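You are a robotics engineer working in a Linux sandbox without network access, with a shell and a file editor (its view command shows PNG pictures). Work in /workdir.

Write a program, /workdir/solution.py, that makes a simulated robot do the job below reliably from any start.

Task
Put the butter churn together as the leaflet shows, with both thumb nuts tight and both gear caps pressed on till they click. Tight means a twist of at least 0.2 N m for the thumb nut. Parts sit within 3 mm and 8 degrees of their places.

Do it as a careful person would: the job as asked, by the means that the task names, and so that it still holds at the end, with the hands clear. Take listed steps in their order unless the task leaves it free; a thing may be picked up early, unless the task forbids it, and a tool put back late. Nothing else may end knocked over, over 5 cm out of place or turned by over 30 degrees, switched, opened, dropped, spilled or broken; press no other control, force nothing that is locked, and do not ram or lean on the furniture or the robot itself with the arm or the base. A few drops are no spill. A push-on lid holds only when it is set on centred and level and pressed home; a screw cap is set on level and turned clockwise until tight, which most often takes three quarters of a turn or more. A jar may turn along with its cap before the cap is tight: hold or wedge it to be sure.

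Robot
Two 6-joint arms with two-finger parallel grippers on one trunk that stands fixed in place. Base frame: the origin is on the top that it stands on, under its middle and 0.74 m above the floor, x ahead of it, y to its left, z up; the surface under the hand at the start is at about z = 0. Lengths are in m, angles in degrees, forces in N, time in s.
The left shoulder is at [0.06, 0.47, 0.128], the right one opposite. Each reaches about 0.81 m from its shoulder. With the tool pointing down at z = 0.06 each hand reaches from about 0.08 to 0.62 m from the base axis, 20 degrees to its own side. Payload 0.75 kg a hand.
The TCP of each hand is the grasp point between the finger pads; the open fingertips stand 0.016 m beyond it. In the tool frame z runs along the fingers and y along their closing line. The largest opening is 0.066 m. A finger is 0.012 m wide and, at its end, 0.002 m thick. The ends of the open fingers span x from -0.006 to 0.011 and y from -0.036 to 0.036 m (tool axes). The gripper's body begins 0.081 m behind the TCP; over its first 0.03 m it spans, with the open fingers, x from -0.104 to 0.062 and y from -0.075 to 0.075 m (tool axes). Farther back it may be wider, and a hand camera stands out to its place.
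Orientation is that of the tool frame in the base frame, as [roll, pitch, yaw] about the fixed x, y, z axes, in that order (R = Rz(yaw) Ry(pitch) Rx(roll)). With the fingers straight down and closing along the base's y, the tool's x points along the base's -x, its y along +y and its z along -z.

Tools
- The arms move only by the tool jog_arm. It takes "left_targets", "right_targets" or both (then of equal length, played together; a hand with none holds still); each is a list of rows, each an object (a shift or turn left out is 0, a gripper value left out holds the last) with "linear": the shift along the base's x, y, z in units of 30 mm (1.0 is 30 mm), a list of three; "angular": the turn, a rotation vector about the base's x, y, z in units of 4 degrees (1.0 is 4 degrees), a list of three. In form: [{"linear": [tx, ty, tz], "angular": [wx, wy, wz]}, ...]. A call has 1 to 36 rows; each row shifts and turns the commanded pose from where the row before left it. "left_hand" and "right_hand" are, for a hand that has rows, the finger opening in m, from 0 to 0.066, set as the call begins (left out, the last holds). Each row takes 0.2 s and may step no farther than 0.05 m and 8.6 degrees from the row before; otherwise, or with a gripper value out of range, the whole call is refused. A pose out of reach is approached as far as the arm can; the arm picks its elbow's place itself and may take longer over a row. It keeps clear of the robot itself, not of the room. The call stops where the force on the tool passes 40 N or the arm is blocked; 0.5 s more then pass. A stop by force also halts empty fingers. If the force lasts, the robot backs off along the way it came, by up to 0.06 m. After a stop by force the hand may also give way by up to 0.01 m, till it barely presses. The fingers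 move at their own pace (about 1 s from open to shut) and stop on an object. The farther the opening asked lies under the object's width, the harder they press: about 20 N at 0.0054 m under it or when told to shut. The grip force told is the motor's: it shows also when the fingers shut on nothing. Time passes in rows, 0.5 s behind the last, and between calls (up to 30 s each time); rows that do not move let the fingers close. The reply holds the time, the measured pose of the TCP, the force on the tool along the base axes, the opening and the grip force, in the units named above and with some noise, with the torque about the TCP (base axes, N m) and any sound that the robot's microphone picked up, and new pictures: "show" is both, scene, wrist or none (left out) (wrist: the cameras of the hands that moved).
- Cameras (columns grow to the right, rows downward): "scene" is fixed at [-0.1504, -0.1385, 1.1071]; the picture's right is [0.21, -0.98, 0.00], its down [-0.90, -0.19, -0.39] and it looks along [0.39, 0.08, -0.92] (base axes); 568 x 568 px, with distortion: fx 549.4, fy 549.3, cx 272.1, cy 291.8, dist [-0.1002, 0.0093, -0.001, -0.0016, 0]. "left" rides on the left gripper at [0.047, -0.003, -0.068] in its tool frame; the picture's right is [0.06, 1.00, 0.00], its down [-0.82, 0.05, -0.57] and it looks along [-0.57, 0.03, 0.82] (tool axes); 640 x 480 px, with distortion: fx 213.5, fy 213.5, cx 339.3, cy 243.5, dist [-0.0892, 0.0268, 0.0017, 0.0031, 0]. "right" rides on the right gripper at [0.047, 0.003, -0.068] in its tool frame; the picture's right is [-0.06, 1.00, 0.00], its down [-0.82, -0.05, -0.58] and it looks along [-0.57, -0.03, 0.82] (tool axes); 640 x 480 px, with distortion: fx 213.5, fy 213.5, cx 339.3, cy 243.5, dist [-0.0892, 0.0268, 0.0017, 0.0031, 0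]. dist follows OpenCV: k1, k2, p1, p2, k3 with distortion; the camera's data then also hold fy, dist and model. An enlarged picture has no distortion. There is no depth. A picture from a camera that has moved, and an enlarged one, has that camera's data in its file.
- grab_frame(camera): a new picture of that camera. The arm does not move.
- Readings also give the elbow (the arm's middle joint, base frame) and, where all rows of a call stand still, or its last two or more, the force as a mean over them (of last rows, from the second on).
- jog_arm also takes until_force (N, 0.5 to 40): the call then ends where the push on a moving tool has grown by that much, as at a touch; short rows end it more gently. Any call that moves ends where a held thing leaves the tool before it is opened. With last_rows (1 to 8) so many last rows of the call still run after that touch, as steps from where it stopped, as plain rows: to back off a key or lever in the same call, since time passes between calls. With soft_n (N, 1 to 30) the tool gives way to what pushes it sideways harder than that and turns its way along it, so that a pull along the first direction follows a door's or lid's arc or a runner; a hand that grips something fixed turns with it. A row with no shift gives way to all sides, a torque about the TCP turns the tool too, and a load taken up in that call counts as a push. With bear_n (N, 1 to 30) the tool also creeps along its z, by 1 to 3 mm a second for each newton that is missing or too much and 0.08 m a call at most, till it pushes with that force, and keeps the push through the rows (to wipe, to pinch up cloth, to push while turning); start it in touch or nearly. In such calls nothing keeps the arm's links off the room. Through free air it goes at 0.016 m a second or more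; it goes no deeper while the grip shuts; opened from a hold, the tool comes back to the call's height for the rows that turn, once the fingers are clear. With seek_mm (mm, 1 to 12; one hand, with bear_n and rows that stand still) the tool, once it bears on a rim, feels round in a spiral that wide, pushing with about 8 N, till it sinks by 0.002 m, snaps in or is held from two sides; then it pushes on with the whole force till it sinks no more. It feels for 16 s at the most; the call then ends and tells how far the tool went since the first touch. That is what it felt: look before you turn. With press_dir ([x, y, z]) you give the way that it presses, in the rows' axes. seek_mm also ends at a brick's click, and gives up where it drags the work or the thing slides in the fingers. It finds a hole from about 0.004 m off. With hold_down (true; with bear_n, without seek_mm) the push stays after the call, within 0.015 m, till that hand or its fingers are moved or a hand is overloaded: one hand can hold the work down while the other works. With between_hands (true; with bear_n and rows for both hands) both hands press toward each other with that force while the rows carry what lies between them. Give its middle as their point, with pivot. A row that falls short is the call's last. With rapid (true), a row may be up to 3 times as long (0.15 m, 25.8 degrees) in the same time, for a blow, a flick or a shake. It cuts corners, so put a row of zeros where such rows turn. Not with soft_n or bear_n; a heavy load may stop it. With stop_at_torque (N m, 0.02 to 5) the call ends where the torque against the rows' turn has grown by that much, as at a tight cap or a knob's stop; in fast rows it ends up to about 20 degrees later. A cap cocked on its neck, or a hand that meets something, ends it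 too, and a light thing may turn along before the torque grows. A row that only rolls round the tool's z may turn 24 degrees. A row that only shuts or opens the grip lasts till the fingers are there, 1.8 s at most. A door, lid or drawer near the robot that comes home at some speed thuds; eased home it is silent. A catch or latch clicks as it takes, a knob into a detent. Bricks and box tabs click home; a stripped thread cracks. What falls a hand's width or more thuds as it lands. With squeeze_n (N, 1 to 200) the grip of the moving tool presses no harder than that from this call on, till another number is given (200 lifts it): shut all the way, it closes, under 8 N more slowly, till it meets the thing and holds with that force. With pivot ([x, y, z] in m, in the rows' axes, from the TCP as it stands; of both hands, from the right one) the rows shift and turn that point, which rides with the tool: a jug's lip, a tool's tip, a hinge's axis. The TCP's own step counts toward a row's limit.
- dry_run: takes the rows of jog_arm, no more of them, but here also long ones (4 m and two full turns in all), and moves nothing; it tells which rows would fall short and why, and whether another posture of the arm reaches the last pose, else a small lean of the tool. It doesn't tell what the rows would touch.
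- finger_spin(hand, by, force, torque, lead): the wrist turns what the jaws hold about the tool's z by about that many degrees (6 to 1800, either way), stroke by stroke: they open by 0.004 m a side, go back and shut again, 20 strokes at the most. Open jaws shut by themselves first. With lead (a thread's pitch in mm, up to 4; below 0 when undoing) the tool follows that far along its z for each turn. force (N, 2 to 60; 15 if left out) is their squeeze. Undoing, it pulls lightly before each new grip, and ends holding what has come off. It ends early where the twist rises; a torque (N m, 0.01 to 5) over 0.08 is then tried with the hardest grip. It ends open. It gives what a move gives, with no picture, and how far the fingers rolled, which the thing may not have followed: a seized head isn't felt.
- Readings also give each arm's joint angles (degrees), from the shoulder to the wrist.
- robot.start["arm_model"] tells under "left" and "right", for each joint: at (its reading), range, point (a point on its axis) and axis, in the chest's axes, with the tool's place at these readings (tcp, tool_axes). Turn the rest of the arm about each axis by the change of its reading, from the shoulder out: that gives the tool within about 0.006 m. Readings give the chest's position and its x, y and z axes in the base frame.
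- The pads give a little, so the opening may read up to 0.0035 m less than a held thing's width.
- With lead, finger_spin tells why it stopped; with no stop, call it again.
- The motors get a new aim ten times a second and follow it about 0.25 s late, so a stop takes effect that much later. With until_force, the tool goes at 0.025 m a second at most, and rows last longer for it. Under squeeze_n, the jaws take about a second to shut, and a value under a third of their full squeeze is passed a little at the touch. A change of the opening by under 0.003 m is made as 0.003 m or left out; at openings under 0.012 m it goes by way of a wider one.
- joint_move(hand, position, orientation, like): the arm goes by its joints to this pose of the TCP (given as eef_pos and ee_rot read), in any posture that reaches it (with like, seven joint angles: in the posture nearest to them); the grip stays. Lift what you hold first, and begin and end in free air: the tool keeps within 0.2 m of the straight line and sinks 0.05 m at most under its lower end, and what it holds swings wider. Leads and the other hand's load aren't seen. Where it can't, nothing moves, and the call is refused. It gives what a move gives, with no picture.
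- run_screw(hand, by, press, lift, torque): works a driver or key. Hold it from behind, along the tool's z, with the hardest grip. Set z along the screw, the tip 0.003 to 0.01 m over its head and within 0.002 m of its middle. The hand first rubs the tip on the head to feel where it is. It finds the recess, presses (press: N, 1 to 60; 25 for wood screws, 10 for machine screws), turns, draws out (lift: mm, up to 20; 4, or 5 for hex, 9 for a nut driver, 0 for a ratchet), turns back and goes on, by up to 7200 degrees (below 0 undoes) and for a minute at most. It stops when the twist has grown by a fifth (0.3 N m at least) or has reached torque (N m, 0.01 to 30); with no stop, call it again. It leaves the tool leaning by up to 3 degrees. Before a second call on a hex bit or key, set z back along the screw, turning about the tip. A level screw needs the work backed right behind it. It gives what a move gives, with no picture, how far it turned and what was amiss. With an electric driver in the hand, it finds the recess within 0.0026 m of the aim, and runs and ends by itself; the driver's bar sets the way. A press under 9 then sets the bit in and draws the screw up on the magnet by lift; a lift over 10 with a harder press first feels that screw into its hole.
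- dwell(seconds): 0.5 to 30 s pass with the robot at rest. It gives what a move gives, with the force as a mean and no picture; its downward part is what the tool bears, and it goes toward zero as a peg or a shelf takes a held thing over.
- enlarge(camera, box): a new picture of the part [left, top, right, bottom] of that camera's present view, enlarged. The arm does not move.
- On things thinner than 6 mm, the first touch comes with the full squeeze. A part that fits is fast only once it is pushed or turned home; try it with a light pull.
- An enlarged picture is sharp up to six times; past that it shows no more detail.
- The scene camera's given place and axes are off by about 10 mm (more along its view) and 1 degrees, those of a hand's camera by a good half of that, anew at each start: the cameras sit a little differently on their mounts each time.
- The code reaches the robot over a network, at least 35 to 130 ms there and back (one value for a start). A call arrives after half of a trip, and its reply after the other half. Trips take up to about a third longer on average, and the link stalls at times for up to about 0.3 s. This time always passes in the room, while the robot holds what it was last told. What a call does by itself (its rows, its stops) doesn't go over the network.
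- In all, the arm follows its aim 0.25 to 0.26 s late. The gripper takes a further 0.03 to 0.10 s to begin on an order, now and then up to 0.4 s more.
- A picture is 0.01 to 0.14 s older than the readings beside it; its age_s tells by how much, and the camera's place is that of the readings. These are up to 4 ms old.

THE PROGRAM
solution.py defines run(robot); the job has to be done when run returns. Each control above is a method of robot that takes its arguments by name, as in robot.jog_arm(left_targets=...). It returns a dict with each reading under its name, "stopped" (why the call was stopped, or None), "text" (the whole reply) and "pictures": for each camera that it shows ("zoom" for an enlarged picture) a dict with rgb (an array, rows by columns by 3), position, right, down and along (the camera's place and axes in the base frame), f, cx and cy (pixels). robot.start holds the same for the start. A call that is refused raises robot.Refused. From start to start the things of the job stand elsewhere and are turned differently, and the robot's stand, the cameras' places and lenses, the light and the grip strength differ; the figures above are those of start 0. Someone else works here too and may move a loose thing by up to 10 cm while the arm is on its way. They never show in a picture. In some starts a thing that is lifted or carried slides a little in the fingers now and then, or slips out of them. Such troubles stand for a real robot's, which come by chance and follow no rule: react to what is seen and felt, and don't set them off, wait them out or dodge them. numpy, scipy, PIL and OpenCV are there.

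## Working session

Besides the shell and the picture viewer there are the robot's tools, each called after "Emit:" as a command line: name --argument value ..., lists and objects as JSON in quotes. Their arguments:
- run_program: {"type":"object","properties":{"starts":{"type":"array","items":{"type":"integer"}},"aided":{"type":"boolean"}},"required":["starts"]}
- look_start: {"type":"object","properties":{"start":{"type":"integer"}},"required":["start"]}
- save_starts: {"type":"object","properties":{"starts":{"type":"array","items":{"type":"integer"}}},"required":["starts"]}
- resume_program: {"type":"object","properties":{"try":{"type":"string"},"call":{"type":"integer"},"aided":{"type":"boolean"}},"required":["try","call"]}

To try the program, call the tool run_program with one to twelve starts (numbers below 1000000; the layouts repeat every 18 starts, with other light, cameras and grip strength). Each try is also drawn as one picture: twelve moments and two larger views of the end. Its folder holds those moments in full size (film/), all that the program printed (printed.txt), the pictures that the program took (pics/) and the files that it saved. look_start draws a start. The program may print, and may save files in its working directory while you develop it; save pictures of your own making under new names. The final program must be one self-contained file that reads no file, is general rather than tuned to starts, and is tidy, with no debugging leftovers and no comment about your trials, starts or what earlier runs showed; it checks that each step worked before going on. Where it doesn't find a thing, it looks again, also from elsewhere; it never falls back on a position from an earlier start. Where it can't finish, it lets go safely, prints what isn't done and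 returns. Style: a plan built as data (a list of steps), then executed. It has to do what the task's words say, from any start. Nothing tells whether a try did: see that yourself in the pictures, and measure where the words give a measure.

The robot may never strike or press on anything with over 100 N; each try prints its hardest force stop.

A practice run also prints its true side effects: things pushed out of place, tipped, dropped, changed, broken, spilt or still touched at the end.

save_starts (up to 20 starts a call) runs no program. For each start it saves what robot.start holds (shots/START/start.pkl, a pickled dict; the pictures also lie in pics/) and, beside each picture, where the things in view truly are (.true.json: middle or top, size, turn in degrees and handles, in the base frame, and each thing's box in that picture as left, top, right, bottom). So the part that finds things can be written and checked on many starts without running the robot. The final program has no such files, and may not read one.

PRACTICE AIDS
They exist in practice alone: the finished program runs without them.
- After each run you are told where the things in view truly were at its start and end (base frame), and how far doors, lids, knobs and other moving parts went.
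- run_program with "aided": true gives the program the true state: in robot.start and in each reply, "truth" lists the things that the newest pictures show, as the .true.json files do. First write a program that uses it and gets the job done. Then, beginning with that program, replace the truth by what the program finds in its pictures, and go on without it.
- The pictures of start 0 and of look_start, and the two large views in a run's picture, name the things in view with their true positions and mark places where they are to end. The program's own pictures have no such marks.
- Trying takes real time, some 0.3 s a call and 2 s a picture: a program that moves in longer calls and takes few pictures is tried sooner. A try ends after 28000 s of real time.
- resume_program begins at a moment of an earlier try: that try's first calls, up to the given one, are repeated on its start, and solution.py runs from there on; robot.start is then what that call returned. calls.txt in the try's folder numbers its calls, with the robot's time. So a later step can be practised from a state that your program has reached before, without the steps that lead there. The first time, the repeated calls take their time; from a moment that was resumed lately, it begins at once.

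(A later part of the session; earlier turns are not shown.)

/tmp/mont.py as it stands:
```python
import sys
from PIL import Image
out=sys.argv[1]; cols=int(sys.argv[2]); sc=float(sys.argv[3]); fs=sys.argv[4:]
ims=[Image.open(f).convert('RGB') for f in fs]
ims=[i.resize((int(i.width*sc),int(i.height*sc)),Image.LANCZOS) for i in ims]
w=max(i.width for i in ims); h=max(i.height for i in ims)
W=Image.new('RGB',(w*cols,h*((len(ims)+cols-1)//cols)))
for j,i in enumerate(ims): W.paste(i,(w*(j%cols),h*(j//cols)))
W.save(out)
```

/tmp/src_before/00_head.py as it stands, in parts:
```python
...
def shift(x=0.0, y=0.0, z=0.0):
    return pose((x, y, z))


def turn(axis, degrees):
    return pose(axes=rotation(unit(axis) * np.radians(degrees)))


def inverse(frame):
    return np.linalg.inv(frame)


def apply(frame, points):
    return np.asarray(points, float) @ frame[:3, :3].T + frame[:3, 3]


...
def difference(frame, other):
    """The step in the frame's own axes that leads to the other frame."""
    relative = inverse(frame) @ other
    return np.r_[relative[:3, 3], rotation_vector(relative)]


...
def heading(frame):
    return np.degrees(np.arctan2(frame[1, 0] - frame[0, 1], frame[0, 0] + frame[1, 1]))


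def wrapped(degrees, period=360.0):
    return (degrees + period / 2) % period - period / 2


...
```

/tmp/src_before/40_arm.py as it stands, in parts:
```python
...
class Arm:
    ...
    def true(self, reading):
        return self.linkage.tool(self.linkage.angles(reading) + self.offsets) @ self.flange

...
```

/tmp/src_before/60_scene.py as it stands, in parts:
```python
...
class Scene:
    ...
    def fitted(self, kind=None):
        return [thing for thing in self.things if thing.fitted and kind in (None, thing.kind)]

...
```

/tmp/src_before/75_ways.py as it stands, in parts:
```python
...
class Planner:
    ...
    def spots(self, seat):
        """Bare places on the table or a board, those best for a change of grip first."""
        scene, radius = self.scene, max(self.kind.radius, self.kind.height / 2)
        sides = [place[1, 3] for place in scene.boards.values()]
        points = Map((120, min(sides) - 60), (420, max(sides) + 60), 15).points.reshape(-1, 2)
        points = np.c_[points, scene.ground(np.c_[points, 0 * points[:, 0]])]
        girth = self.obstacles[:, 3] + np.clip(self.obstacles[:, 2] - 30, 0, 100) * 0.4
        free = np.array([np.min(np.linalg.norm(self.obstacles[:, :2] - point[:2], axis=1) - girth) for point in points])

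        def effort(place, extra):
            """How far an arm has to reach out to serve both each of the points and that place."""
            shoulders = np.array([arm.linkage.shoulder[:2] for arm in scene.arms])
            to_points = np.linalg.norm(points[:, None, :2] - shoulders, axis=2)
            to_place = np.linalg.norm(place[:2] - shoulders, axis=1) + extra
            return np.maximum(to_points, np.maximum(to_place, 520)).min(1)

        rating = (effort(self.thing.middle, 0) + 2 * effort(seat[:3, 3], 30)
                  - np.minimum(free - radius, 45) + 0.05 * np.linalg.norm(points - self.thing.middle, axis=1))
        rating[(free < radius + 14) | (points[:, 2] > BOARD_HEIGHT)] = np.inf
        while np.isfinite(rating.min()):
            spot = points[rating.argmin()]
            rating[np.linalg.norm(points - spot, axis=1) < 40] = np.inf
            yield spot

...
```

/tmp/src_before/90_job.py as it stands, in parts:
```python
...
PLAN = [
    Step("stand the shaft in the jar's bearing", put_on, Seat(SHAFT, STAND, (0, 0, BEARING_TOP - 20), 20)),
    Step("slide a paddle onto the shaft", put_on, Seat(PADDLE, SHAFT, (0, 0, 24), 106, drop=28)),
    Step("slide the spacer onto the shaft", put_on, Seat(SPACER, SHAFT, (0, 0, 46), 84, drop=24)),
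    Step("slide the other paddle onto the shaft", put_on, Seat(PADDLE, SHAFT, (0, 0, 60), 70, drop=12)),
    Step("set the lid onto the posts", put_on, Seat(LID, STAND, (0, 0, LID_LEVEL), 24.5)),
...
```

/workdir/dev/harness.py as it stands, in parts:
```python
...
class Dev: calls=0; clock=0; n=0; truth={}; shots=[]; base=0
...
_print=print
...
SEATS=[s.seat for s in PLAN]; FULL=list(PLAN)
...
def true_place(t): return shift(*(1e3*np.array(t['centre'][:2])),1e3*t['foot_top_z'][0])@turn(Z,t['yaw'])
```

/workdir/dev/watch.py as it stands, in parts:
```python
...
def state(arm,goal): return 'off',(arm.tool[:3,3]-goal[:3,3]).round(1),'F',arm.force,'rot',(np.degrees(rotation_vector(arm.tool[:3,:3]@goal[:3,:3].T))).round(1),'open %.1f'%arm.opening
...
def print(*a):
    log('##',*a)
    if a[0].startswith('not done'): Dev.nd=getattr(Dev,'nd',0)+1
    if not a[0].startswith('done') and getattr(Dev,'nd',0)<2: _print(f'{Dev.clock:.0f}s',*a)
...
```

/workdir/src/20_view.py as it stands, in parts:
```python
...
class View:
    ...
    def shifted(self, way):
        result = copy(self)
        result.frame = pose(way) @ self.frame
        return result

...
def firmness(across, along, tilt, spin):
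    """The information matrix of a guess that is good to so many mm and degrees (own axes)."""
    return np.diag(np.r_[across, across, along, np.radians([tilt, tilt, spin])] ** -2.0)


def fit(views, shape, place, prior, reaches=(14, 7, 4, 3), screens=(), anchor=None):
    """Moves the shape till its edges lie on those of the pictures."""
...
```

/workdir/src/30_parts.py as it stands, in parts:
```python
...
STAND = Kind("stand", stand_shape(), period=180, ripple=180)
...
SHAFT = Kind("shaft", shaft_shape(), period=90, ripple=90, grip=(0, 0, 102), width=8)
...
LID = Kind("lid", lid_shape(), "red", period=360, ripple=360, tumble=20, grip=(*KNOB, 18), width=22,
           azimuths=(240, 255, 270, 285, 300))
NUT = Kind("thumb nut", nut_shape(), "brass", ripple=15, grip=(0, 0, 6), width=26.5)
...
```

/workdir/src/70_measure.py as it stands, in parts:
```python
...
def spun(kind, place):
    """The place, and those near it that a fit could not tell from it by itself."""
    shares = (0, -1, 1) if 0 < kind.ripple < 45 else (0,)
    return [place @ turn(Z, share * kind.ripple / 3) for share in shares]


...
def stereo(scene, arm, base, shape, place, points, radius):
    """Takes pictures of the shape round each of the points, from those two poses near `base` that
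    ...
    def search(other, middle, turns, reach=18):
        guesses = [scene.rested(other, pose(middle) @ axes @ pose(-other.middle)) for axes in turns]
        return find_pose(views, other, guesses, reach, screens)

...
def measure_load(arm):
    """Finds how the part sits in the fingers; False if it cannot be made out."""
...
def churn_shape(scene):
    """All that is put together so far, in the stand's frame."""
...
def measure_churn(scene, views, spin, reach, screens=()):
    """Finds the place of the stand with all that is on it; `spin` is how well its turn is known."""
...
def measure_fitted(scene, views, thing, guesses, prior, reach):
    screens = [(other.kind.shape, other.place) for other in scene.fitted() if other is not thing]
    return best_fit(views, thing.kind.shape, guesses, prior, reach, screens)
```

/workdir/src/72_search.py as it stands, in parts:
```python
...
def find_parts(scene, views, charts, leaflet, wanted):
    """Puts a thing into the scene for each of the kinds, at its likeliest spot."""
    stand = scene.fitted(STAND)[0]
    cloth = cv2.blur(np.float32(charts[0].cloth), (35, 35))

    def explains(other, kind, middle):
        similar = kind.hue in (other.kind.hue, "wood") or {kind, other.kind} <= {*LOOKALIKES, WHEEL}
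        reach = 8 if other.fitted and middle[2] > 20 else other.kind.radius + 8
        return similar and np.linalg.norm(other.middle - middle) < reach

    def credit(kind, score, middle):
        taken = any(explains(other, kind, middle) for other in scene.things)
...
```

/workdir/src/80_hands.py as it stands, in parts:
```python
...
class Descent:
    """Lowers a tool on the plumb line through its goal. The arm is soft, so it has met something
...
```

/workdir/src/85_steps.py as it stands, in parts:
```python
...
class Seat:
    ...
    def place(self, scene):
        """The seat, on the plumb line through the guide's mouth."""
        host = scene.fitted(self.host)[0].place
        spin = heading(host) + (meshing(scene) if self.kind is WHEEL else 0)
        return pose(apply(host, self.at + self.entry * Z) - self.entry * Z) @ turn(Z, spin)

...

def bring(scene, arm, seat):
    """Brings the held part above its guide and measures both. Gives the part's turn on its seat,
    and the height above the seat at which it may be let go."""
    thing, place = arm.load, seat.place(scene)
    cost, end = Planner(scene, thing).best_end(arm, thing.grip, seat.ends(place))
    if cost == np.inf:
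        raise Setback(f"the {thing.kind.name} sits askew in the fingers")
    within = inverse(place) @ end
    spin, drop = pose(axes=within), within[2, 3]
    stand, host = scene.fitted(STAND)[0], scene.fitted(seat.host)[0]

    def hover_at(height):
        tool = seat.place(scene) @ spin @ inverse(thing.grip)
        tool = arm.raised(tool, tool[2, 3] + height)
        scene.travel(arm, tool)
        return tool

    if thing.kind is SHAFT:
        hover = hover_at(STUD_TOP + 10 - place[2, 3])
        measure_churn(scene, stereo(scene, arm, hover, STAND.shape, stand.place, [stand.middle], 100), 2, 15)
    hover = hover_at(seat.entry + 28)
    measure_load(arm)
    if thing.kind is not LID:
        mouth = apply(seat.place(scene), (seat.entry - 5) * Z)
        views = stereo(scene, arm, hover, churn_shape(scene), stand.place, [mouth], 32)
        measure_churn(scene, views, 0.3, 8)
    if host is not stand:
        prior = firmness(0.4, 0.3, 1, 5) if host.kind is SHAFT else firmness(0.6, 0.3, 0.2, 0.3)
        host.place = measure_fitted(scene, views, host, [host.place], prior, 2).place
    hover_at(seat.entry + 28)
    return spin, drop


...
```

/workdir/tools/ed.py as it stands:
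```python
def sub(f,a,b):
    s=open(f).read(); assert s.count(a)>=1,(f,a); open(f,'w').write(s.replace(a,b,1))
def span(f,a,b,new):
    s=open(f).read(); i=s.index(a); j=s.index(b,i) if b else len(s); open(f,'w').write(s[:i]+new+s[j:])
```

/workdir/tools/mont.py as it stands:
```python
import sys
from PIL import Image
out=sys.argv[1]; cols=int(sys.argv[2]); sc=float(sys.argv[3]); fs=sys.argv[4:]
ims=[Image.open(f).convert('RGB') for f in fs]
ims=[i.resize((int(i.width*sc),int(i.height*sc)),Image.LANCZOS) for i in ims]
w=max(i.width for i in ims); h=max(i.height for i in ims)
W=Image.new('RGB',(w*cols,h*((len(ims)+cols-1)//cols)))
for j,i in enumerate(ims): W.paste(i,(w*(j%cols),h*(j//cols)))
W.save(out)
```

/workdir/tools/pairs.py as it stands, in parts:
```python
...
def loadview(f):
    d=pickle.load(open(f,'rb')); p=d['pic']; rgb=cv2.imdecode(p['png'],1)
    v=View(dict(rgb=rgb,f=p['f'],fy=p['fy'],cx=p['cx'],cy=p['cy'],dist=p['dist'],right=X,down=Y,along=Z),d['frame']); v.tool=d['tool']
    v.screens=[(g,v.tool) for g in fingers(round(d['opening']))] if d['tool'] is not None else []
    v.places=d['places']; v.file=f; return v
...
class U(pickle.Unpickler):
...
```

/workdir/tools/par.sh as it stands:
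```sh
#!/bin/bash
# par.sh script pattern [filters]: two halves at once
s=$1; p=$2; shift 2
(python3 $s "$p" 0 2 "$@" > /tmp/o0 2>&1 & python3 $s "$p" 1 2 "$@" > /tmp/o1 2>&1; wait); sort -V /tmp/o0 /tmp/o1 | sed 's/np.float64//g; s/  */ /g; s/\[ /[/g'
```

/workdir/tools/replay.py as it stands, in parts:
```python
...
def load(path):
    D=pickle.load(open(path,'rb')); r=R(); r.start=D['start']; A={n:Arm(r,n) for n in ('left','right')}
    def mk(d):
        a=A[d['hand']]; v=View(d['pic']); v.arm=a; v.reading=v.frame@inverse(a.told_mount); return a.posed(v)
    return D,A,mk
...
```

```bash
cd /workdir && python3 - <<'E'
exec(open('/workdir/tools/ed.py').read())
f='src/85_steps.py'
span(f,"    if thing.kind is not LID:\n        mouth","    hover_at(seat.entry + 28)\n    return spin","""    if thing.kind is not LID:
        measure_guide(scene, arm, seat, hover)
""")
sub(f,"    stand, host = scene.fitted(STAND)[0], scene.fitted(seat.host)[0]\n","    stand = scene.fitted(STAND)[0]\n")
sub(f,"def bring(",'''def measure_guide(scene, arm, seat, hover):
    """Measures the churn, and the part that bears the guide, by close looks at the guide's mouth."""
    stand, host = scene.fitted(STAND)[0], scene.fitted(seat.host)[0]
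    mouth = apply(seat.place(scene), (seat.entry - 5) * Z)
    views = stereo(scene, arm, hover, churn_shape(scene), stand.place, [mouth], 32)
    measure_churn(scene, views, 0.3, 8)
    if host is not stand:
        prior = firmness(0.4, 0.3, 1, 5) if host.kind is SHAFT else firmness(0.6, 0.3, 0.2, 0.3)
        host.place = measure_fitted(scene, views, host, [host.place], prior, 2).place


def bring(''')
sub('src/75_ways.py',"max(self.kind.radius, self.kind.height / 2)","np.clip(self.kind.radius, self.kind.height / 2, 75)")
E
cat > dev/lidonly.py <<'E'
PLAN[:]=[FULL[4]]
SETBACKS_FOR_A_STEP=3
_open=open_steps
_sv=survey
def survey(scene,wanted): _sv(scene,[s.kind for s in set(SEATS)])
def _tr(name): 
    t=[t for t in Dev.truth if t['name']==name]; return t and true_place(t[0])
_low=Descent.approach
def _ap(s,h,w):
    _low(s,h,w)
    if s.arm.load and s.arm.load.kind is LID and h>25:
        measure_load(s.arm); L,S=_tr('churn lid'),_tr('churn stand'); l=s.arm.load.place; g=s.goal@s.arm.load.grip
        if len(L) and len(S): _print('rel true',(L-S)[:2,3].round(),'%.0f'%wrapped(heading(L)-heading(S),180),'meas',(l-g)[:2,3].round(1),'%.1f'%wrapped(heading(l)-heading(g),180))
Descent.approach=_ap
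_sink=Descent.sink
def _sk(s,*a,**k):
    r=_sink(s,*a,**k)
    if s.arm.load and s.arm.load.kind is LID: _print('sink',*state(s.arm,s.goal)[1:4])
    return r
Descent.sink=_sk
E
grep -n '.\{121,\}' src/*.py; python3 tools/build.py dev/harness.py dev/watch.py dev/lidonly.py dev/full.py
```

```text
built 2619 lines
```

Emit:
run_program --starts '[42,6,5,24,3,13]' --aided true

```text
start 42: the program ran to its end; ended at 142 s after 97 calls; force stops 0; side effects: none; picture: runs/033_start42/film.png
truly, at the start (base frame, m): churn stand middle [0.324, -0.006, 0.072], turned -94.0 degrees; dasher shaft middle [0.413, 0.37, 0.081], turned -90.0 degrees; churn paddle middle [0.278, 0.348, 0.023], turned -90.0 degrees; churn paddle middle [0.301, 0.188, 0.023], turned -140.0 degrees; paddle spacer middle [0.212, 0.076, 0.007], turned 109.0 degrees; churn lid middle [0.398, -0.27, 0.031], turned -92.0 degrees; shaft bushing middle [0.181, 0.255, 0.008], turned -138.0 degrees; small gear middle [0.298, -0.322, 0.018], turned -97.0 degrees; crank wheel middle [0.218, -0.203, 0.035], turned 121.0 degrees; gear cap middle [0.353, 0.437, 0.007], turned 58.0 degrees; thumb nut middle [0.195, -0.296, 0.019], turned -3.0 degrees; gear cap middle [0.484, 0.331, 0.007], turned -81.0 degrees; thumb nut middle [0.345, -0.443, 0.007], turned -79.0 degrees; dasher board middle [0.338, 0.285, 0.018], turned -90.0 degrees; lid board middle [0.333, -0.267, 0.006], turned -92.0 degrees; churn leaflet middle [0.597, 0.002, 0.133], turned -90.0 degrees
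truly, at the end (base frame, m): churn stand middle [0.324, -0.006, 0.072], turned -94.0 degrees; dasher shaft middle [0.413, 0.37, 0.081], turned -90.0 degrees; churn paddle middle [0.278, 0.348, 0.023], turned -90.0 degrees; churn paddle middle [0.301, 0.188, 0.023], turned -140.0 degrees; paddle spacer middle [0.212, 0.076, 0.007], turned 109.0 degrees; churn lid middle [0.324, -0.007, 0.137], turned -94.0 degrees; shaft bushing middle [0.181, 0.255, 0.008], turned -138.0 degrees; small gear middle [0.298, -0.322, 0.018], turned -97.0 degrees; crank wheel middle [0.218, -0.203, 0.035], turned 121.0 degrees; gear cap middle [0.353, 0.437, 0.007], turned 58.0 degrees; thumb nut middle [0.195, -0.296, 0.019], turned -3.0 degrees; gear cap middle [0.484, 0.331, 0.007], turned -81.0 degrees; thumb nut middle [0.345, -0.443, 0.007], turned -79.0 degrees; blue t-shirt middle [0.338, -0.616, 0.028], its own corners (two of the hem, then the upper outer ends) [[0.275, -0.598, 0.002], [0.304, -0.685, 0.002], [0.334, -0.712, 0.001], [0.294, -0.534, 0.001]], the middle of its top edge [0.438, -0.637, 0.002], 20% lying open; sachet middle [0.138, -0.62, 0.011], turned -90.0 degrees; napkin middle [0.383, 0.66, 0.022], its own corners [[0.381, 0.554, 0.001], [0.323, 0.622, 0.001], [0.449, 0.739, 0.001], [0.407, 0.665, 0.043]], 23% lying open
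rel true [0. 1.] 0 meas [-0.   0.6] 0.3
sink [ 0.6 -0.4 19.5] F [2.  4.9 0.8]
sink [0.5 0.1 0.1] F [0.6 2.1 7.4]
end 142.0 s 97 calls

start 6: the program ran to its end; ended at 254 s after 171 calls; force stops 0; side effects: none; picture: runs/033_start6/film.png
truly, at the start (base frame, m): churn stand middle [0.324, -0.006, 0.072], turned -94.0 degrees; dasher shaft middle [0.413, 0.37, 0.081], turned -90.0 degrees; churn paddle middle [0.278, 0.348, 0.023], turned -90.0 degrees; churn paddle middle [0.301, 0.188, 0.023], turned -140.0 degrees; paddle spacer middle [0.212, 0.076, 0.007], turned 109.0 degrees; churn lid middle [0.397, -0.27, 0.031], turned -92.0 degrees; shaft bushing middle [0.181, 0.255, 0.008], turned -138.0 degrees; small gear middle [0.298, -0.322, 0.018], turned -97.0 degrees; crank wheel middle [0.218, -0.203, 0.035], turned 121.0 degrees; gear cap middle [0.353, 0.437, 0.007], turned 58.0 degrees; thumb nut middle [0.195, -0.296, 0.019], turned -3.0 degrees; gear cap middle [0.484, 0.331, 0.007], turned -81.0 degrees; thumb nut middle [0.345, -0.443, 0.007], turned -79.0 degrees; dasher board middle [0.338, 0.285, 0.018], turned -90.0 degrees; lid board middle [0.333, -0.268, 0.006], turned -92.0 degrees; churn leaflet middle [0.597, 0.002, 0.133], turned -90.0 degrees
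truly, at the end (base frame, m): churn stand middle [0.322, -0.007, 0.072], turned -94.0 degrees; dasher shaft middle [0.413, 0.37, 0.081], turned -90.0 degrees; churn paddle middle [0.278, 0.348, 0.023], turned -90.0 degrees; churn paddle middle [0.301, 0.188, 0.023], turned -140.0 degrees; paddle spacer middle [0.212, 0.076, 0.007], turned 109.0 degrees; churn lid middle [0.322, -0.008, 0.137], turned -94.0 degrees; shaft bushing middle [0.181, 0.255, 0.008], turned -138.0 degrees; small gear middle [0.295, -0.322, 0.018], turned -98.0 degrees; crank wheel middle [0.218, -0.203, 0.035], turned 121.0 degrees; gear cap middle [0.353, 0.437, 0.007], turned 58.0 degrees; thumb nut middle [0.195, -0.296, 0.019], turned -3.0 degrees; gear cap middle [0.484, 0.331, 0.007], turned -81.0 degrees; thumb nut middle [0.345, -0.443, 0.007], turned -79.0 degrees; blue t-shirt middle [0.338, -0.616, 0.028], its own corners (two of the hem, then the upper outer ends) [[0.275, -0.598, 0.002], [0.304, -0.685, 0.002], [0.334, -0.712, 0.001], [0.294, -0.534, 0.001]], the middle of its top edge [0.438, -0.637, 0.002], 20% lying open; sachet middle [0.138, -0.62, 0.011], turned -90.0 degrees; napkin middle [0.383, 0.66, 0.022], its own corners [[0.382, 0.554, 0.001], [0.323, 0.622, 0.001], [0.45, 0.739, 0.001], [0.407, 0.665, 0.043]], 23% lying open
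109s setback (set the lid onto the posts): a part slipped out of the right hand
rel true [-1.  0.] 0 meas [-0.4 -0.4] -0.1
sink [ 0.6  0.3 19.9] F [ 4.   5.2 -0.4]
sink [ 0.2 -0.4 -0. ] F [3.6 5.9 5.8]
end 253.7 s 171 calls

start 5: the program ran to its end; ended at 143 s after 101 calls; force stops 0; side effects: none; picture: runs/033_start5/film.png
truly, at the start (base frame, m): churn stand middle [0.295, 0.0, 0.072], turned -90.0 degrees; dasher shaft middle [0.354, 0.361, 0.081], turned -84.0 degrees; churn paddle middle [0.222, 0.325, 0.023], turned -84.0 degrees; churn paddle middle [0.212, 0.164, 0.023], turned 0.0 degrees; paddle spacer middle [0.117, 0.277, 0.007], turned 102.0 degrees; churn lid middle [0.355, -0.331, 0.031], turned -88.0 degrees; shaft bushing middle [0.309, 0.224, 0.02], turned -160.0 degrees; small gear middle [0.25, -0.439, 0.006], turned -168.0 degrees; crank wheel middle [0.198, -0.168, 0.035], turned -15.0 degrees; gear cap middle [0.369, 0.28, 0.019], turned 20.0 degrees; thumb nut middle [0.127, -0.348, 0.007], turned 164.0 degrees; gear cap middle [0.399, 0.057, 0.007], turned -44.0 degrees; thumb nut middle [0.21, -0.273, 0.019], turned -103.0 degrees; dasher board middle [0.288, 0.269, 0.018], turned -84.0 degrees; churn leaflet middle [0.572, 0.016, 0.133], turned -88.0 degrees; lid board middle [0.308, -0.265, 0.006], turned -90.0 degrees
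truly, at the end (base frame, m): churn stand middle [0.294, -0.001, 0.072], turned -90.0 degrees; dasher shaft middle [0.354, 0.361, 0.081], turned -84.0 degrees; churn paddle middle [0.222, 0.325, 0.023], turned -84.0 degrees; churn paddle middle [0.212, 0.164, 0.023], turned 0.0 degrees; paddle spacer middle [0.117, 0.277, 0.007], turned 102.0 degrees; churn lid middle [0.294, -0.001, 0.137], turned -90.0 degrees; shaft bushing middle [0.309, 0.224, 0.02], turned -160.0 degrees; small gear middle [0.25, -0.439, 0.006], turned -168.0 degrees; crank wheel middle [0.198, -0.168, 0.035], turned -15.0 degrees; gear cap middle [0.369, 0.28, 0.019], turned 20.0 degrees; thumb nut middle [0.127, -0.348, 0.007], turned 164.0 degrees; gear cap middle [0.399, 0.057, 0.007], turned -44.0 degrees; thumb nut middle [0.21, -0.273, 0.019], turned -103.0 degrees; blue t-shirt middle [0.288, -0.616, 0.028], its own corners (two of the hem, then the upper outer ends) [[0.225, -0.598, 0.002], [0.254, -0.685, 0.002], [0.284, -0.712, 0.001], [0.244, -0.534, 0.001]], the middle of its top edge [0.388, -0.637, 0.002], 20% lying open; sachet middle [0.088, -0.62, 0.011], turned -90.0 degrees; dasher board middle [0.288, 0.269, 0.018], turned -84.0 degrees
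rel true [ 0. -1.] 0 meas [-0.3 -0.8] -0.3
sink [ 0.1  0.2 20.1] F [1.3 3.4 0.1]
sink [ 0.   0.1 -0.1] F [1.6 3.6 8.9]
end 142.9 s 101 calls

start 24: the program ran to its end; ended at 154 s after 115 calls; force stops 0; side effects: none; picture: runs/033_start24/film.png
truly, at the start (base frame, m): churn stand middle [0.324, -0.006, 0.072], turned -94.0 degrees; dasher shaft middle [0.413, 0.37, 0.081], turned -90.0 degrees; churn paddle middle [0.278, 0.348, 0.023], turned -90.0 degrees; churn paddle middle [0.301, 0.188, 0.023], turned -140.0 degrees; paddle spacer middle [0.212, 0.076, 0.007], turned 109.0 degrees; churn lid middle [0.397, -0.27, 0.031], turned -92.0 degrees; shaft bushing middle [0.181, 0.255, 0.008], turned -138.0 degrees; small gear middle [0.298, -0.322, 0.018], turned -97.0 degrees; crank wheel middle [0.218, -0.203, 0.035], turned 121.0 degrees; gear cap middle [0.353, 0.437, 0.007], turned 58.0 degrees; thumb nut middle [0.195, -0.296, 0.019], turned -3.0 degrees; gear cap middle [0.484, 0.331, 0.007], turned -81.0 degrees; thumb nut middle [0.345, -0.443, 0.007], turned -79.0 degrees; dasher board middle [0.338, 0.285, 0.018], turned -90.0 degrees; lid board middle [0.333, -0.268, 0.006], turned -92.0 degrees; churn leaflet middle [0.597, 0.002, 0.133], turned -90.0 degrees
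truly, at the end (base frame, m): churn stand middle [0.324, -0.006, 0.072], turned -94.0 degrees; dasher shaft middle [0.413, 0.37, 0.081], turned -90.0 degrees; churn paddle middle [0.278, 0.348, 0.023], turned -90.0 degrees; churn paddle middle [0.301, 0.188, 0.023], turned -140.0 degrees; paddle spacer middle [0.212, 0.076, 0.007], turned 109.0 degrees; churn lid middle [0.324, -0.006, 0.137], turned -94.0 degrees; shaft bushing middle [0.181, 0.255, 0.008], turned -138.0 degrees; small gear middle [0.298, -0.322, 0.018], turned -97.0 degrees; crank wheel middle [0.218, -0.203, 0.035], turned 121.0 degrees; gear cap middle [0.353, 0.437, 0.007], turned 58.0 degrees; thumb nut middle [0.195, -0.296, 0.019], turned -3.0 degrees; gear cap middle [0.484, 0.331, 0.007], turned -81.0 degrees; thumb nut middle [0.345, -0.443, 0.007], turned -79.0 degrees; blue t-shirt middle [0.338, -0.616, 0.028], its own corners (two of the hem, then the upper outer ends) [[0.275, -0.598, 0.002], [0.304, -0.685, 0.002], [0.334, -0.712, 0.001], [0.294, -0.534, 0.001]], the middle of its top edge [0.438, -0.637, 0.002], 20% lying open; sachet middle [0.138, -0.62, 0.011], turned -90.0 degrees; napkin middle [0.383, 0.66, 0.022], its own corners [[0.382, 0.554, 0.001], [0.323, 0.622, 0.001], [0.45, 0.739, 0.001], [0.407, 0.665, 0.043]], 23% lying open
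rel true [-1.  0.] 0 meas [-0.8 -0.5] -0.0
sink [ 0.7  1.3 18.3] F [ 3.   6.4 -0.7]
sink [ 0.3 -0.4 -0. ] F [-0.5  0.3  4.4]
end 154.3 s 115 calls

start 3: the program ran to its end; ended at 161 s after 107 calls; force stops 0; side effects: none; picture: runs/033_start3/film.png
truly, at the start (base frame, m): churn stand middle [0.332, -0.002, 0.072], turned -94.0 degrees; dasher shaft middle [0.407, 0.367, 0.081], turned -93.0 degrees; churn paddle middle [0.271, 0.351, 0.023], turned -93.0 degrees; churn paddle middle [0.197, 0.21, 0.022], turned 96.0 degrees; paddle spacer middle [0.321, 0.241, 0.019], turned 100.0 degrees; churn lid middle [0.425, -0.364, 0.031], turned 111.0 degrees; shaft bushing middle [0.364, 0.194, 0.02], turned -93.0 degrees; small gear middle [0.252, -0.287, 0.018], turned 141.0 degrees; crank wheel middle [0.147, -0.244, 0.029], turned -115.0 degrees; gear cap middle [0.459, 0.338, 0.007], turned 91.0 degrees; thumb nut middle [0.256, -0.221, 0.019], turned -105.0 degrees; gear cap middle [0.376, 0.459, 0.008], turned 171.0 degrees; thumb nut middle [0.301, -0.431, 0.01], turned -166.0 degrees; dasher board middle [0.328, 0.285, 0.018], turned -93.0 degrees; churn leaflet middle [0.605, 0.016, 0.133], turned -88.0 degrees; lid board middle [0.333, -0.286, 0.006], turned -84.0 degrees
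truly, at the end (base frame, m): churn stand middle [0.332, -0.002, 0.072], turned -94.0 degrees; dasher shaft middle [0.407, 0.367, 0.081], turned -93.0 degrees; churn paddle middle [0.271, 0.351, 0.023], turned -93.0 degrees; churn paddle middle [0.197, 0.21, 0.022], turned 96.0 degrees; paddle spacer middle [0.321, 0.241, 0.019], turned 100.0 degrees; churn lid middle [0.332, -0.003, 0.137], turned -94.0 degrees; shaft bushing middle [0.364, 0.194, 0.02], turned -93.0 degrees; small gear middle [0.252, -0.287, 0.018], turned 141.0 degrees; crank wheel middle [0.147, -0.244, 0.029], turned -115.0 degrees; gear cap middle [0.459, 0.338, 0.007], turned 91.0 degrees; thumb nut middle [0.256, -0.221, 0.019], turned -105.0 degrees; gear cap middle [0.376, 0.459, 0.008], turned 171.0 degrees; thumb nut middle [0.301, -0.431, 0.01], turned -166.0 degrees; blue t-shirt middle [0.338, -0.616, 0.028], its own corners (two of the hem, then the upper outer ends) [[0.275, -0.598, 0.002], [0.304, -0.685, 0.002], [0.334, -0.712, 0.001], [0.294, -0.534, 0.001]], the middle of its top edge [0.438, -0.637, 0.002], 20% lying open; sachet middle [0.138, -0.62, 0.011], turned -90.0 degrees; napkin middle [0.383, 0.66, 0.022], its own corners [[0.382, 0.554, 0.001], [0.323, 0.622, 0.001], [0.45, 0.739, 0.001], [0.407, 0.665, 0.043]], 23% lying open
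rel true [0. 0.] 0 meas [-1.  -0.6] -0.3
sink [ 0.   0.3 18.2] F [1.4 3.3 0.1]
sink [-0.3 -0.3 -1. ] F [ 1.4  3.4 10. ]
end 160.9 s 107 calls

start 13: the program ran to its end; ended at 164 s after 103 calls; force stops 0; side effects: none; picture: runs/033_start13/film.png
truly, at the start (base frame, m): churn stand middle [0.29, 0.003, 0.072], turned -90.0 degrees; dasher shaft middle [0.359, 0.379, 0.081], turned -84.0 degrees; churn paddle middle [0.226, 0.344, 0.023], turned -84.0 degrees; churn paddle middle [0.213, 0.218, 0.023], turned -166.0 degrees; paddle spacer middle [0.119, 0.241, 0.007], turned -20.0 degrees; churn lid middle [0.395, -0.354, 0.031], turned 35.0 degrees; shaft bushing middle [0.328, 0.146, 0.008], turned 20.0 degrees; small gear middle [0.065, -0.192, 0.006], turned -55.0 degrees; crank wheel middle [0.203, -0.267, 0.035], turned 143.0 degrees; gear cap middle [0.416, 0.017, 0.007], turned -35.0 degrees; thumb nut middle [0.13, -0.363, 0.007], turned 57.0 degrees; gear cap middle [0.415, 0.362, 0.007], turned -109.0 degrees; thumb nut middle [0.198, -0.441, 0.007], turned -90.0 degrees; lid board middle [0.308, -0.265, 0.006], turned -90.0 degrees; dasher board middle [0.292, 0.287, 0.018], turned -84.0 degrees; churn leaflet middle [0.584, 0.037, 0.133], turned -90.0 degrees
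truly, at the end (base frame, m): churn stand middle [0.29, 0.003, 0.072], turned -90.0 degrees; dasher shaft middle [0.359, 0.379, 0.081], turned -84.0 degrees; churn paddle middle [0.226, 0.344, 0.023], turned -84.0 degrees; churn paddle middle [0.213, 0.218, 0.023], turned -166.0 degrees; paddle spacer middle [0.119, 0.241, 0.007], turned -20.0 degrees; churn lid middle [0.29, 0.002, 0.137], turned -90.0 degrees; shaft bushing middle [0.328, 0.146, 0.008], turned 20.0 degrees; small gear middle [0.065, -0.192, 0.006], turned -55.0 degrees; crank wheel middle [0.203, -0.267, 0.035], turned 143.0 degrees; gear cap middle [0.416, 0.017, 0.007], turned -35.0 degrees; thumb nut middle [0.13, -0.363, 0.007], turned 57.0 degrees; gear cap middle [0.415, 0.362, 0.007], turned -109.0 degrees; thumb nut middle [0.198, -0.441, 0.007], turned -90.0 degrees; blue t-shirt middle [0.288, -0.616, 0.028], its own corners (two of the hem, then the upper outer ends) [[0.225, -0.598, 0.002], [0.254, -0.685, 0.002], [0.284, -0.712, 0.001], [0.244, -0.534, 0.001]], the middle of its top edge [0.388, -0.637, 0.002], 20% lying open; napkin middle [0.333, 0.66, 0.022], its own corners [[0.332, 0.554, 0.001], [0.273, 0.622, 0.001], [0.4, 0.739, 0.001], [0.357, 0.665, 0.043]], 23% lying open; sachet middle [0.088, -0.62, 0.011], turned -90.0 degrees
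rel true [ 1. -1.] 0 meas [ 0.5 -0.4] -0.1
sink [ 0.1 -0.  20.9] F [ 2.5  4.6 -0.2]
sink [-0.5 -0.9 -0.8] F [-0.9 -2.9  3.9]
end 163.7 s 103 calls
```

```bash
cd /workdir && ls; ls runs | head -30; ls runs/001*/pics runs/002*/pics | head -40; find . -iname '*leaf*' | head
```

```text
dev
pics
runs
shots
solution.py
src
start0
tools
002_start0
003_start0
004_start0
004_start1
004_start2
005_start0
005_start3
006_start0
007_start2
008_start0
008_start12
008_start8
009_start0
009_start1
009_start10
009_start12
009_start14
009_start2
009_start3
009_start4
009_start7
010_start12
010_start5
011_start12
011_start5
012_start12
013_start12
014_start12
015_start12
016_start12
runs/002_start0/pics:
000_left.json
000_left.png
000_right.json
000_right.png
000_scene.json
000_scene.png
001_left.json
001_left.png
001_right.json
001_right.png
001_scene.json
001_scene.png
002_zoom.json
002_zoom.png
003_zoom.json
003_zoom.png
004_zoom.json
004_zoom.png
005_zoom.json
005_zoom.png
006_zoom.json
006_zoom.png
007_zoom.json
007_zoom.png
008_zoom.json
008_zoom.png
009_zoom.json
009_zoom.png
010_zoom.json
010_zoom.pngls: cannot access 'runs/001*/pics': No such file or directory
```

```bash
cd /workdir; ls pics | head -20
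```

```text
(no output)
```

```bash
cd /workdir && ls runs/002_start0/pics | grep png | tr '\n' ' '; python3 tools/mont.py /tmp/a.png 4 0.6 runs/002_start0/pics/00[2-9]_zoom.png
```

```text
000_left.png 000_right.png 000_scene.png 001_left.png 001_right.png 001_scene.png 002_zoom.png 003_zoom.png 004_zoom.png 005_zoom.png 006_zoom.png 007_zoom.png 008_zoom.png 009_zoom.png 010_zoom.png 
```

View /tmp/a.png

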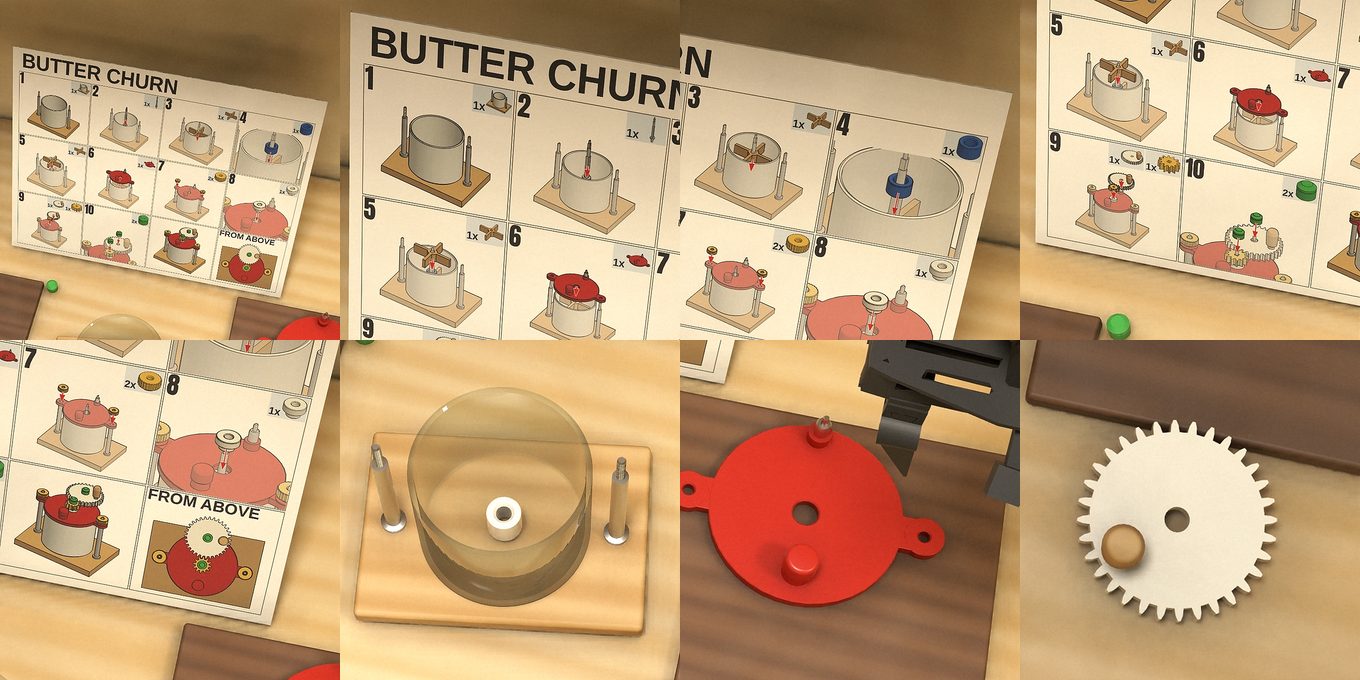

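```bash
cd /workdir && cat > /tmp/t.py <<'E'
import cv2,json,numpy as np
ims=[]
for s in range(18):
    T=json.load(open(f'/workdir/shots/{s}/pics/000_scene.true.json')); T=T if isinstance(T,list) else T['things']
    t=[t for t in T if 'leaflet' in t['name']][0]; b=[v for k,v in t.items() if 'box' in k][0]
    im=cv2.imread(f'/workdir/shots/{s}/pics/000_scene.png'); l,tp,r,bt=[int(max(x,0)) for x in b]
    ims.append(cv2.resize(im[tp:bt,l:r],(320,230),interpolation=cv2.INTER_CUBIC))
ims+= [0*ims[0]]*2
cv2.imwrite('/tmp/a.png',np.vstack([np.hstack(ims[i:i+5]) for i in range(0,20,5)]))
E
python3 /tmp/t.py
```

```text
(no output)
```

View /tmp/a.png

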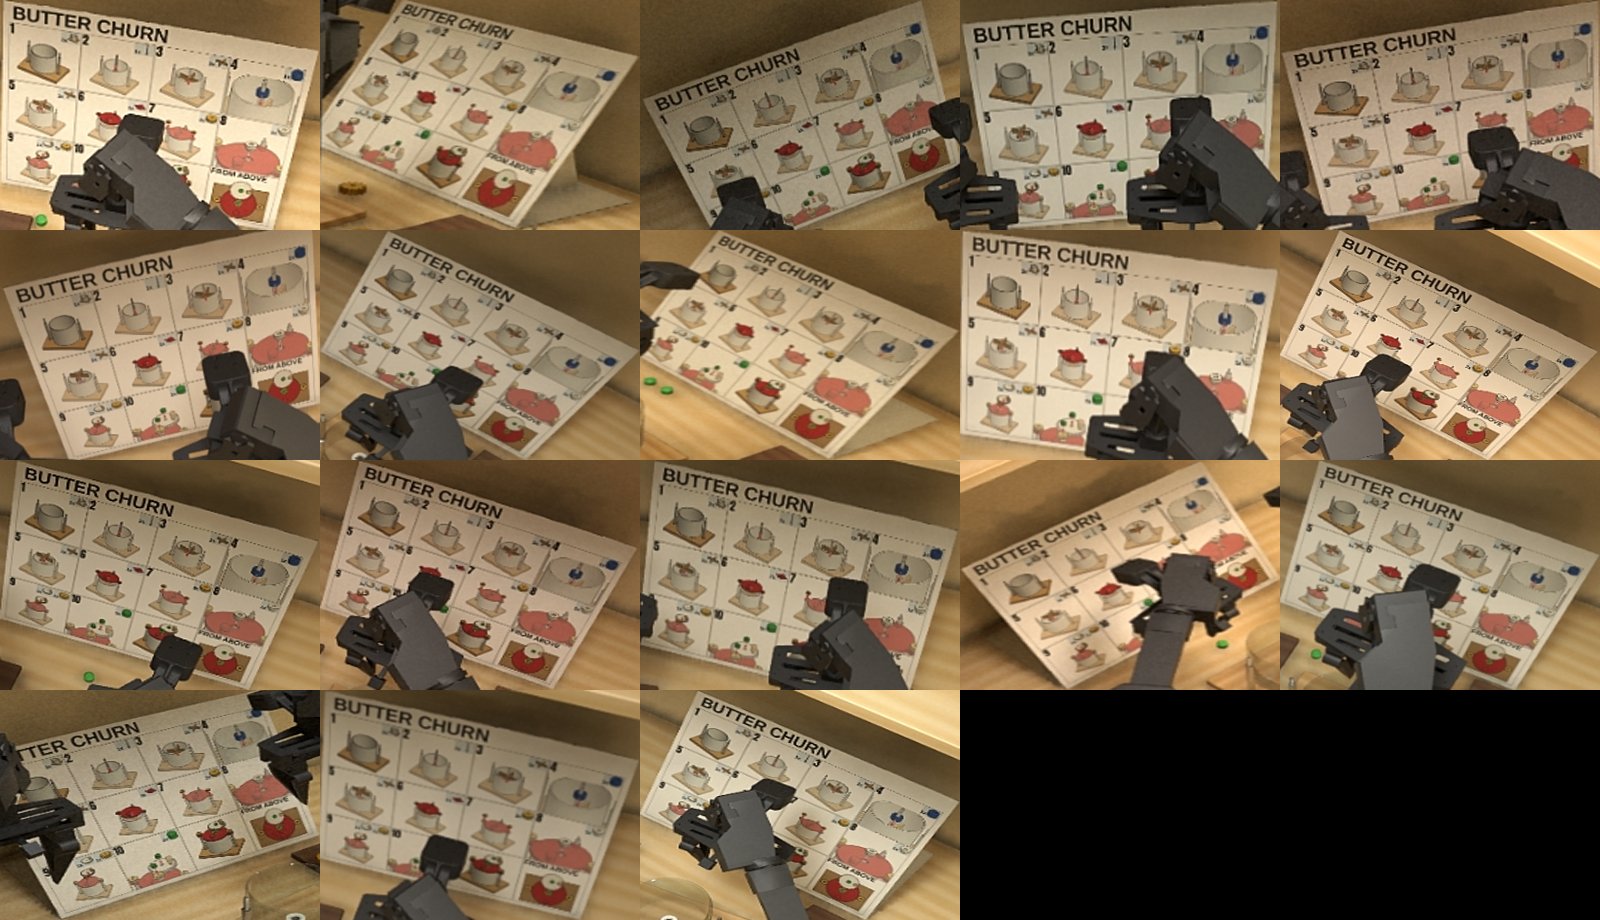

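```bash
cd /workdir && cat > tools/heights.py <<'E'
exec(open('/workdir/tools/pairs.py').read())
log=lambda *a,**k:None; snap=lambda *a,**k:None
runs=sorted(sum((glob.glob(f'/workdir/runs/{p}') for p in sys.argv[1].split(',')),[]))[int(sys.argv[2])::int(sys.argv[3])]
def aligned(scene,views,screens):
    shape,place=churn_shape(scene),scene.fitted(STAND)[0].place
    out=[]
    for v in views:
        f=fit([v],shape,place,firmness(1.5,0.3,0.02,0.02),(10,7,5,3),screens)
        out.append(v.shifted(place[:3,3]-f.place[:3,3]))
    return out
def snapz(scene):
    for seat in SEATS:
        t=scene.seated.get(seat)
        if t is not None and t.fitted: t.place[2,3]=seat.place(scene)[2,3]+(6.3 if t.kind is NUT and t.place[2,3]-seat.place(scene)[2,3]>4.5 else 0)
res=[]
for run in runs:
    L=open(run+'/log.txt').read().splitlines(); last=None
    for l in L:
        if 'INSPECT' in l: last=l
        m=re.search(r'CHECKPOINT (\d+)',l)
        if not m: continue
        n=int(m[1]); call=int(last[1:].split()[0]); old=float(re.search(r'height (\S+)',last)[1])
        fs=sorted(glob.glob(f'{run}/dbg/*_{call}_churn-churn.pkl'))
        if len(fs)!=3: continue
        overview,*views=[loadview(f) for f in fs]; row=[old]
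        for snapping,align in ((0,1),(1,0),(1,1)):
            scene,_=U(open(f'{run}/state_{n}.pkl','rb')).load(); seat=SEATS[n]; thing=scene.seated[seat]; kind=thing.kind
            if snapping: snapz(scene)
            thing.fitted=False
            def home():
                place = seat.place(scene); return place @ turn(Z, heading(inverse(place) @ thing.place))
            scr=[(kind.shape,shift(z=6*(n in (5,7)))@home())]
            try: measure_churn(scene,[overview,*views],2,10,scr)
            except Lost: row.append(np.nan); continue
            vs=aligned(scene,views,scr) if align else views
            heights = np.linspace(0, seat.entry, 2 + int(seat.entry / 8))[:3]
            guesses = [guess for height in heights for guess in spun(kind, shift(z=height) @ home())]
            found = measure_fitted(scene, vs, thing, guesses, firmness(1.5, 5, 2, 5), 0)
            row.append(difference(home(), found.place)[2])
        res.append((run[-11:],n,row))
pickle.dump(res,open(f'/tmp/h{sys.argv[2]}.pkl','wb'))
E
cat > /tmp/hs.py <<'E'
import pickle,numpy as np
np.set_printoptions(precision=1,suppress=True,linewidth=200)
R=sum((pickle.load(open(f'/tmp/h{i}.pkl','rb')) for i in (0,1)),[])
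for n in range(16):
    A=np.array([r[2] for r in R if r[1]==n])
    if len(A): print(n,len(A),'mean',np.nanmean(A,0),'sd',np.nanstd(A,0),'min',np.nanmin(A,0),'max',np.nanmax(A,0))
E
time tools/par.sh tools/heights.py '032*' | tail; python3 /tmp/hs.py
```

```text
Still running in the background as job /tmp/bash_jobs.1000/2e1f7d06a89b (pid 6364).
```

```bash
cat /tmp/bash_jobs.1000/2e1f7d06a89b/stdout /tmp/bash_jobs.1000/2e1f7d06a89b/stderr
```

```text
1 10 mean [-0.4 -0.6  0.1 -0.1] sd [0.2 0.3 0.3 0.3] min [-0.7 -1.3 -0.4 -0.7] max [ 0.1 -0.3  0.5  0.3]
2 10 mean [ 0.1 -0.2  0.5  0.2] sd [0.4 0.3 0.4 0.3] min [-0.7 -1.  -0.4 -0.7] max [0.6 0.1 1.1 0.5]
3 10 mean [-0.2 -0.3  0.4  0.2] sd [0.4 0.3 0.3 0.2] min [-0.7 -0.7  0.  -0.2] max [0.6 0.3 1.  0.6]
4 10 mean [1.  1.2 1.  1. ] sd [0.6 0.8 0.6 0.8] min [0.4 0.4 0.3 0.2] max [2.3 2.5 2.3 2.5]
5 10 mean [6.8 6.7 5.9 5.8] sd [0.9 1.  0.6 0.7] min [5.6 5.  5.2 4.6] max [9.1 9.2 7.2 7.3]
6 10 mean [ 0.9  0.6 -0.2 -0.1] sd [0.8 1.4 0.8 0.9] min [-0.1 -0.5 -1.  -1. ] max [2.5 3.9 1.1 1.2]
7 10 mean [7.4 7.4 6.4 6.8] sd [1.  1.  0.6 0.4] min [6.  5.7 5.6 6.1] max [9.6 9.6 7.2 7.3]
8 10 mean [1.3 1.7 0.  0.7] sd [1.  1.  0.5 0.7] min [-0.1 -0.9 -1.2 -1.3] max [3.6 3.4 0.7 1. ]
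9 10 mean [1.8 2.1 1.7 1.8] sd [1.5 1.7 1.3 1.5] min [0.2 0.3 0.4 0.2] max [5.  5.6 5.  5.3]
10 10 mean [0.9 1.  1.  1.1] sd [0.7 0.9 0.3 0.5] min [-0.2  0.1  0.4  0.3] max [2.3 2.7 1.4 1.5]
11 10 mean [-0.8 -0.6 -1.2 -1.2] sd [0.5 0.4 0.3 0.2] min [-1.4 -1.1 -1.6 -1.5] max [ 0.4  0.4 -0.7 -0.8]
12 10 mean [1.7 1.7 1.9 1.7] sd [1.1 1.1 0.6 0.7] min [0.2 0.2 0.8 0.6] max [3.8 3.7 3.1 3.2]
13 10 mean [1.1 0.9 0.9 0.9] sd [0.9 0.8 0.6 0.6] min [0.2 0.2 0.1 0.2] max [2.8 2.7 2.  2. ]
14 10 mean [0.9 1.1 1.2 1.2] sd [0.6 0.5 0.6 0.6] min [ 0.   0.3 -0.   0. ] max [1.9 1.8 1.8 1.6]
15 10 mean [0.5 0.1 0.5 0.5] sd [0.2 0.3 0.4 0.4] min [ 0.2 -0.3  0.2  0.2] max [1.  0.8 1.5 1.6]

real	14m41.465s
user	28m16.847s
sys	0m25.965s
```

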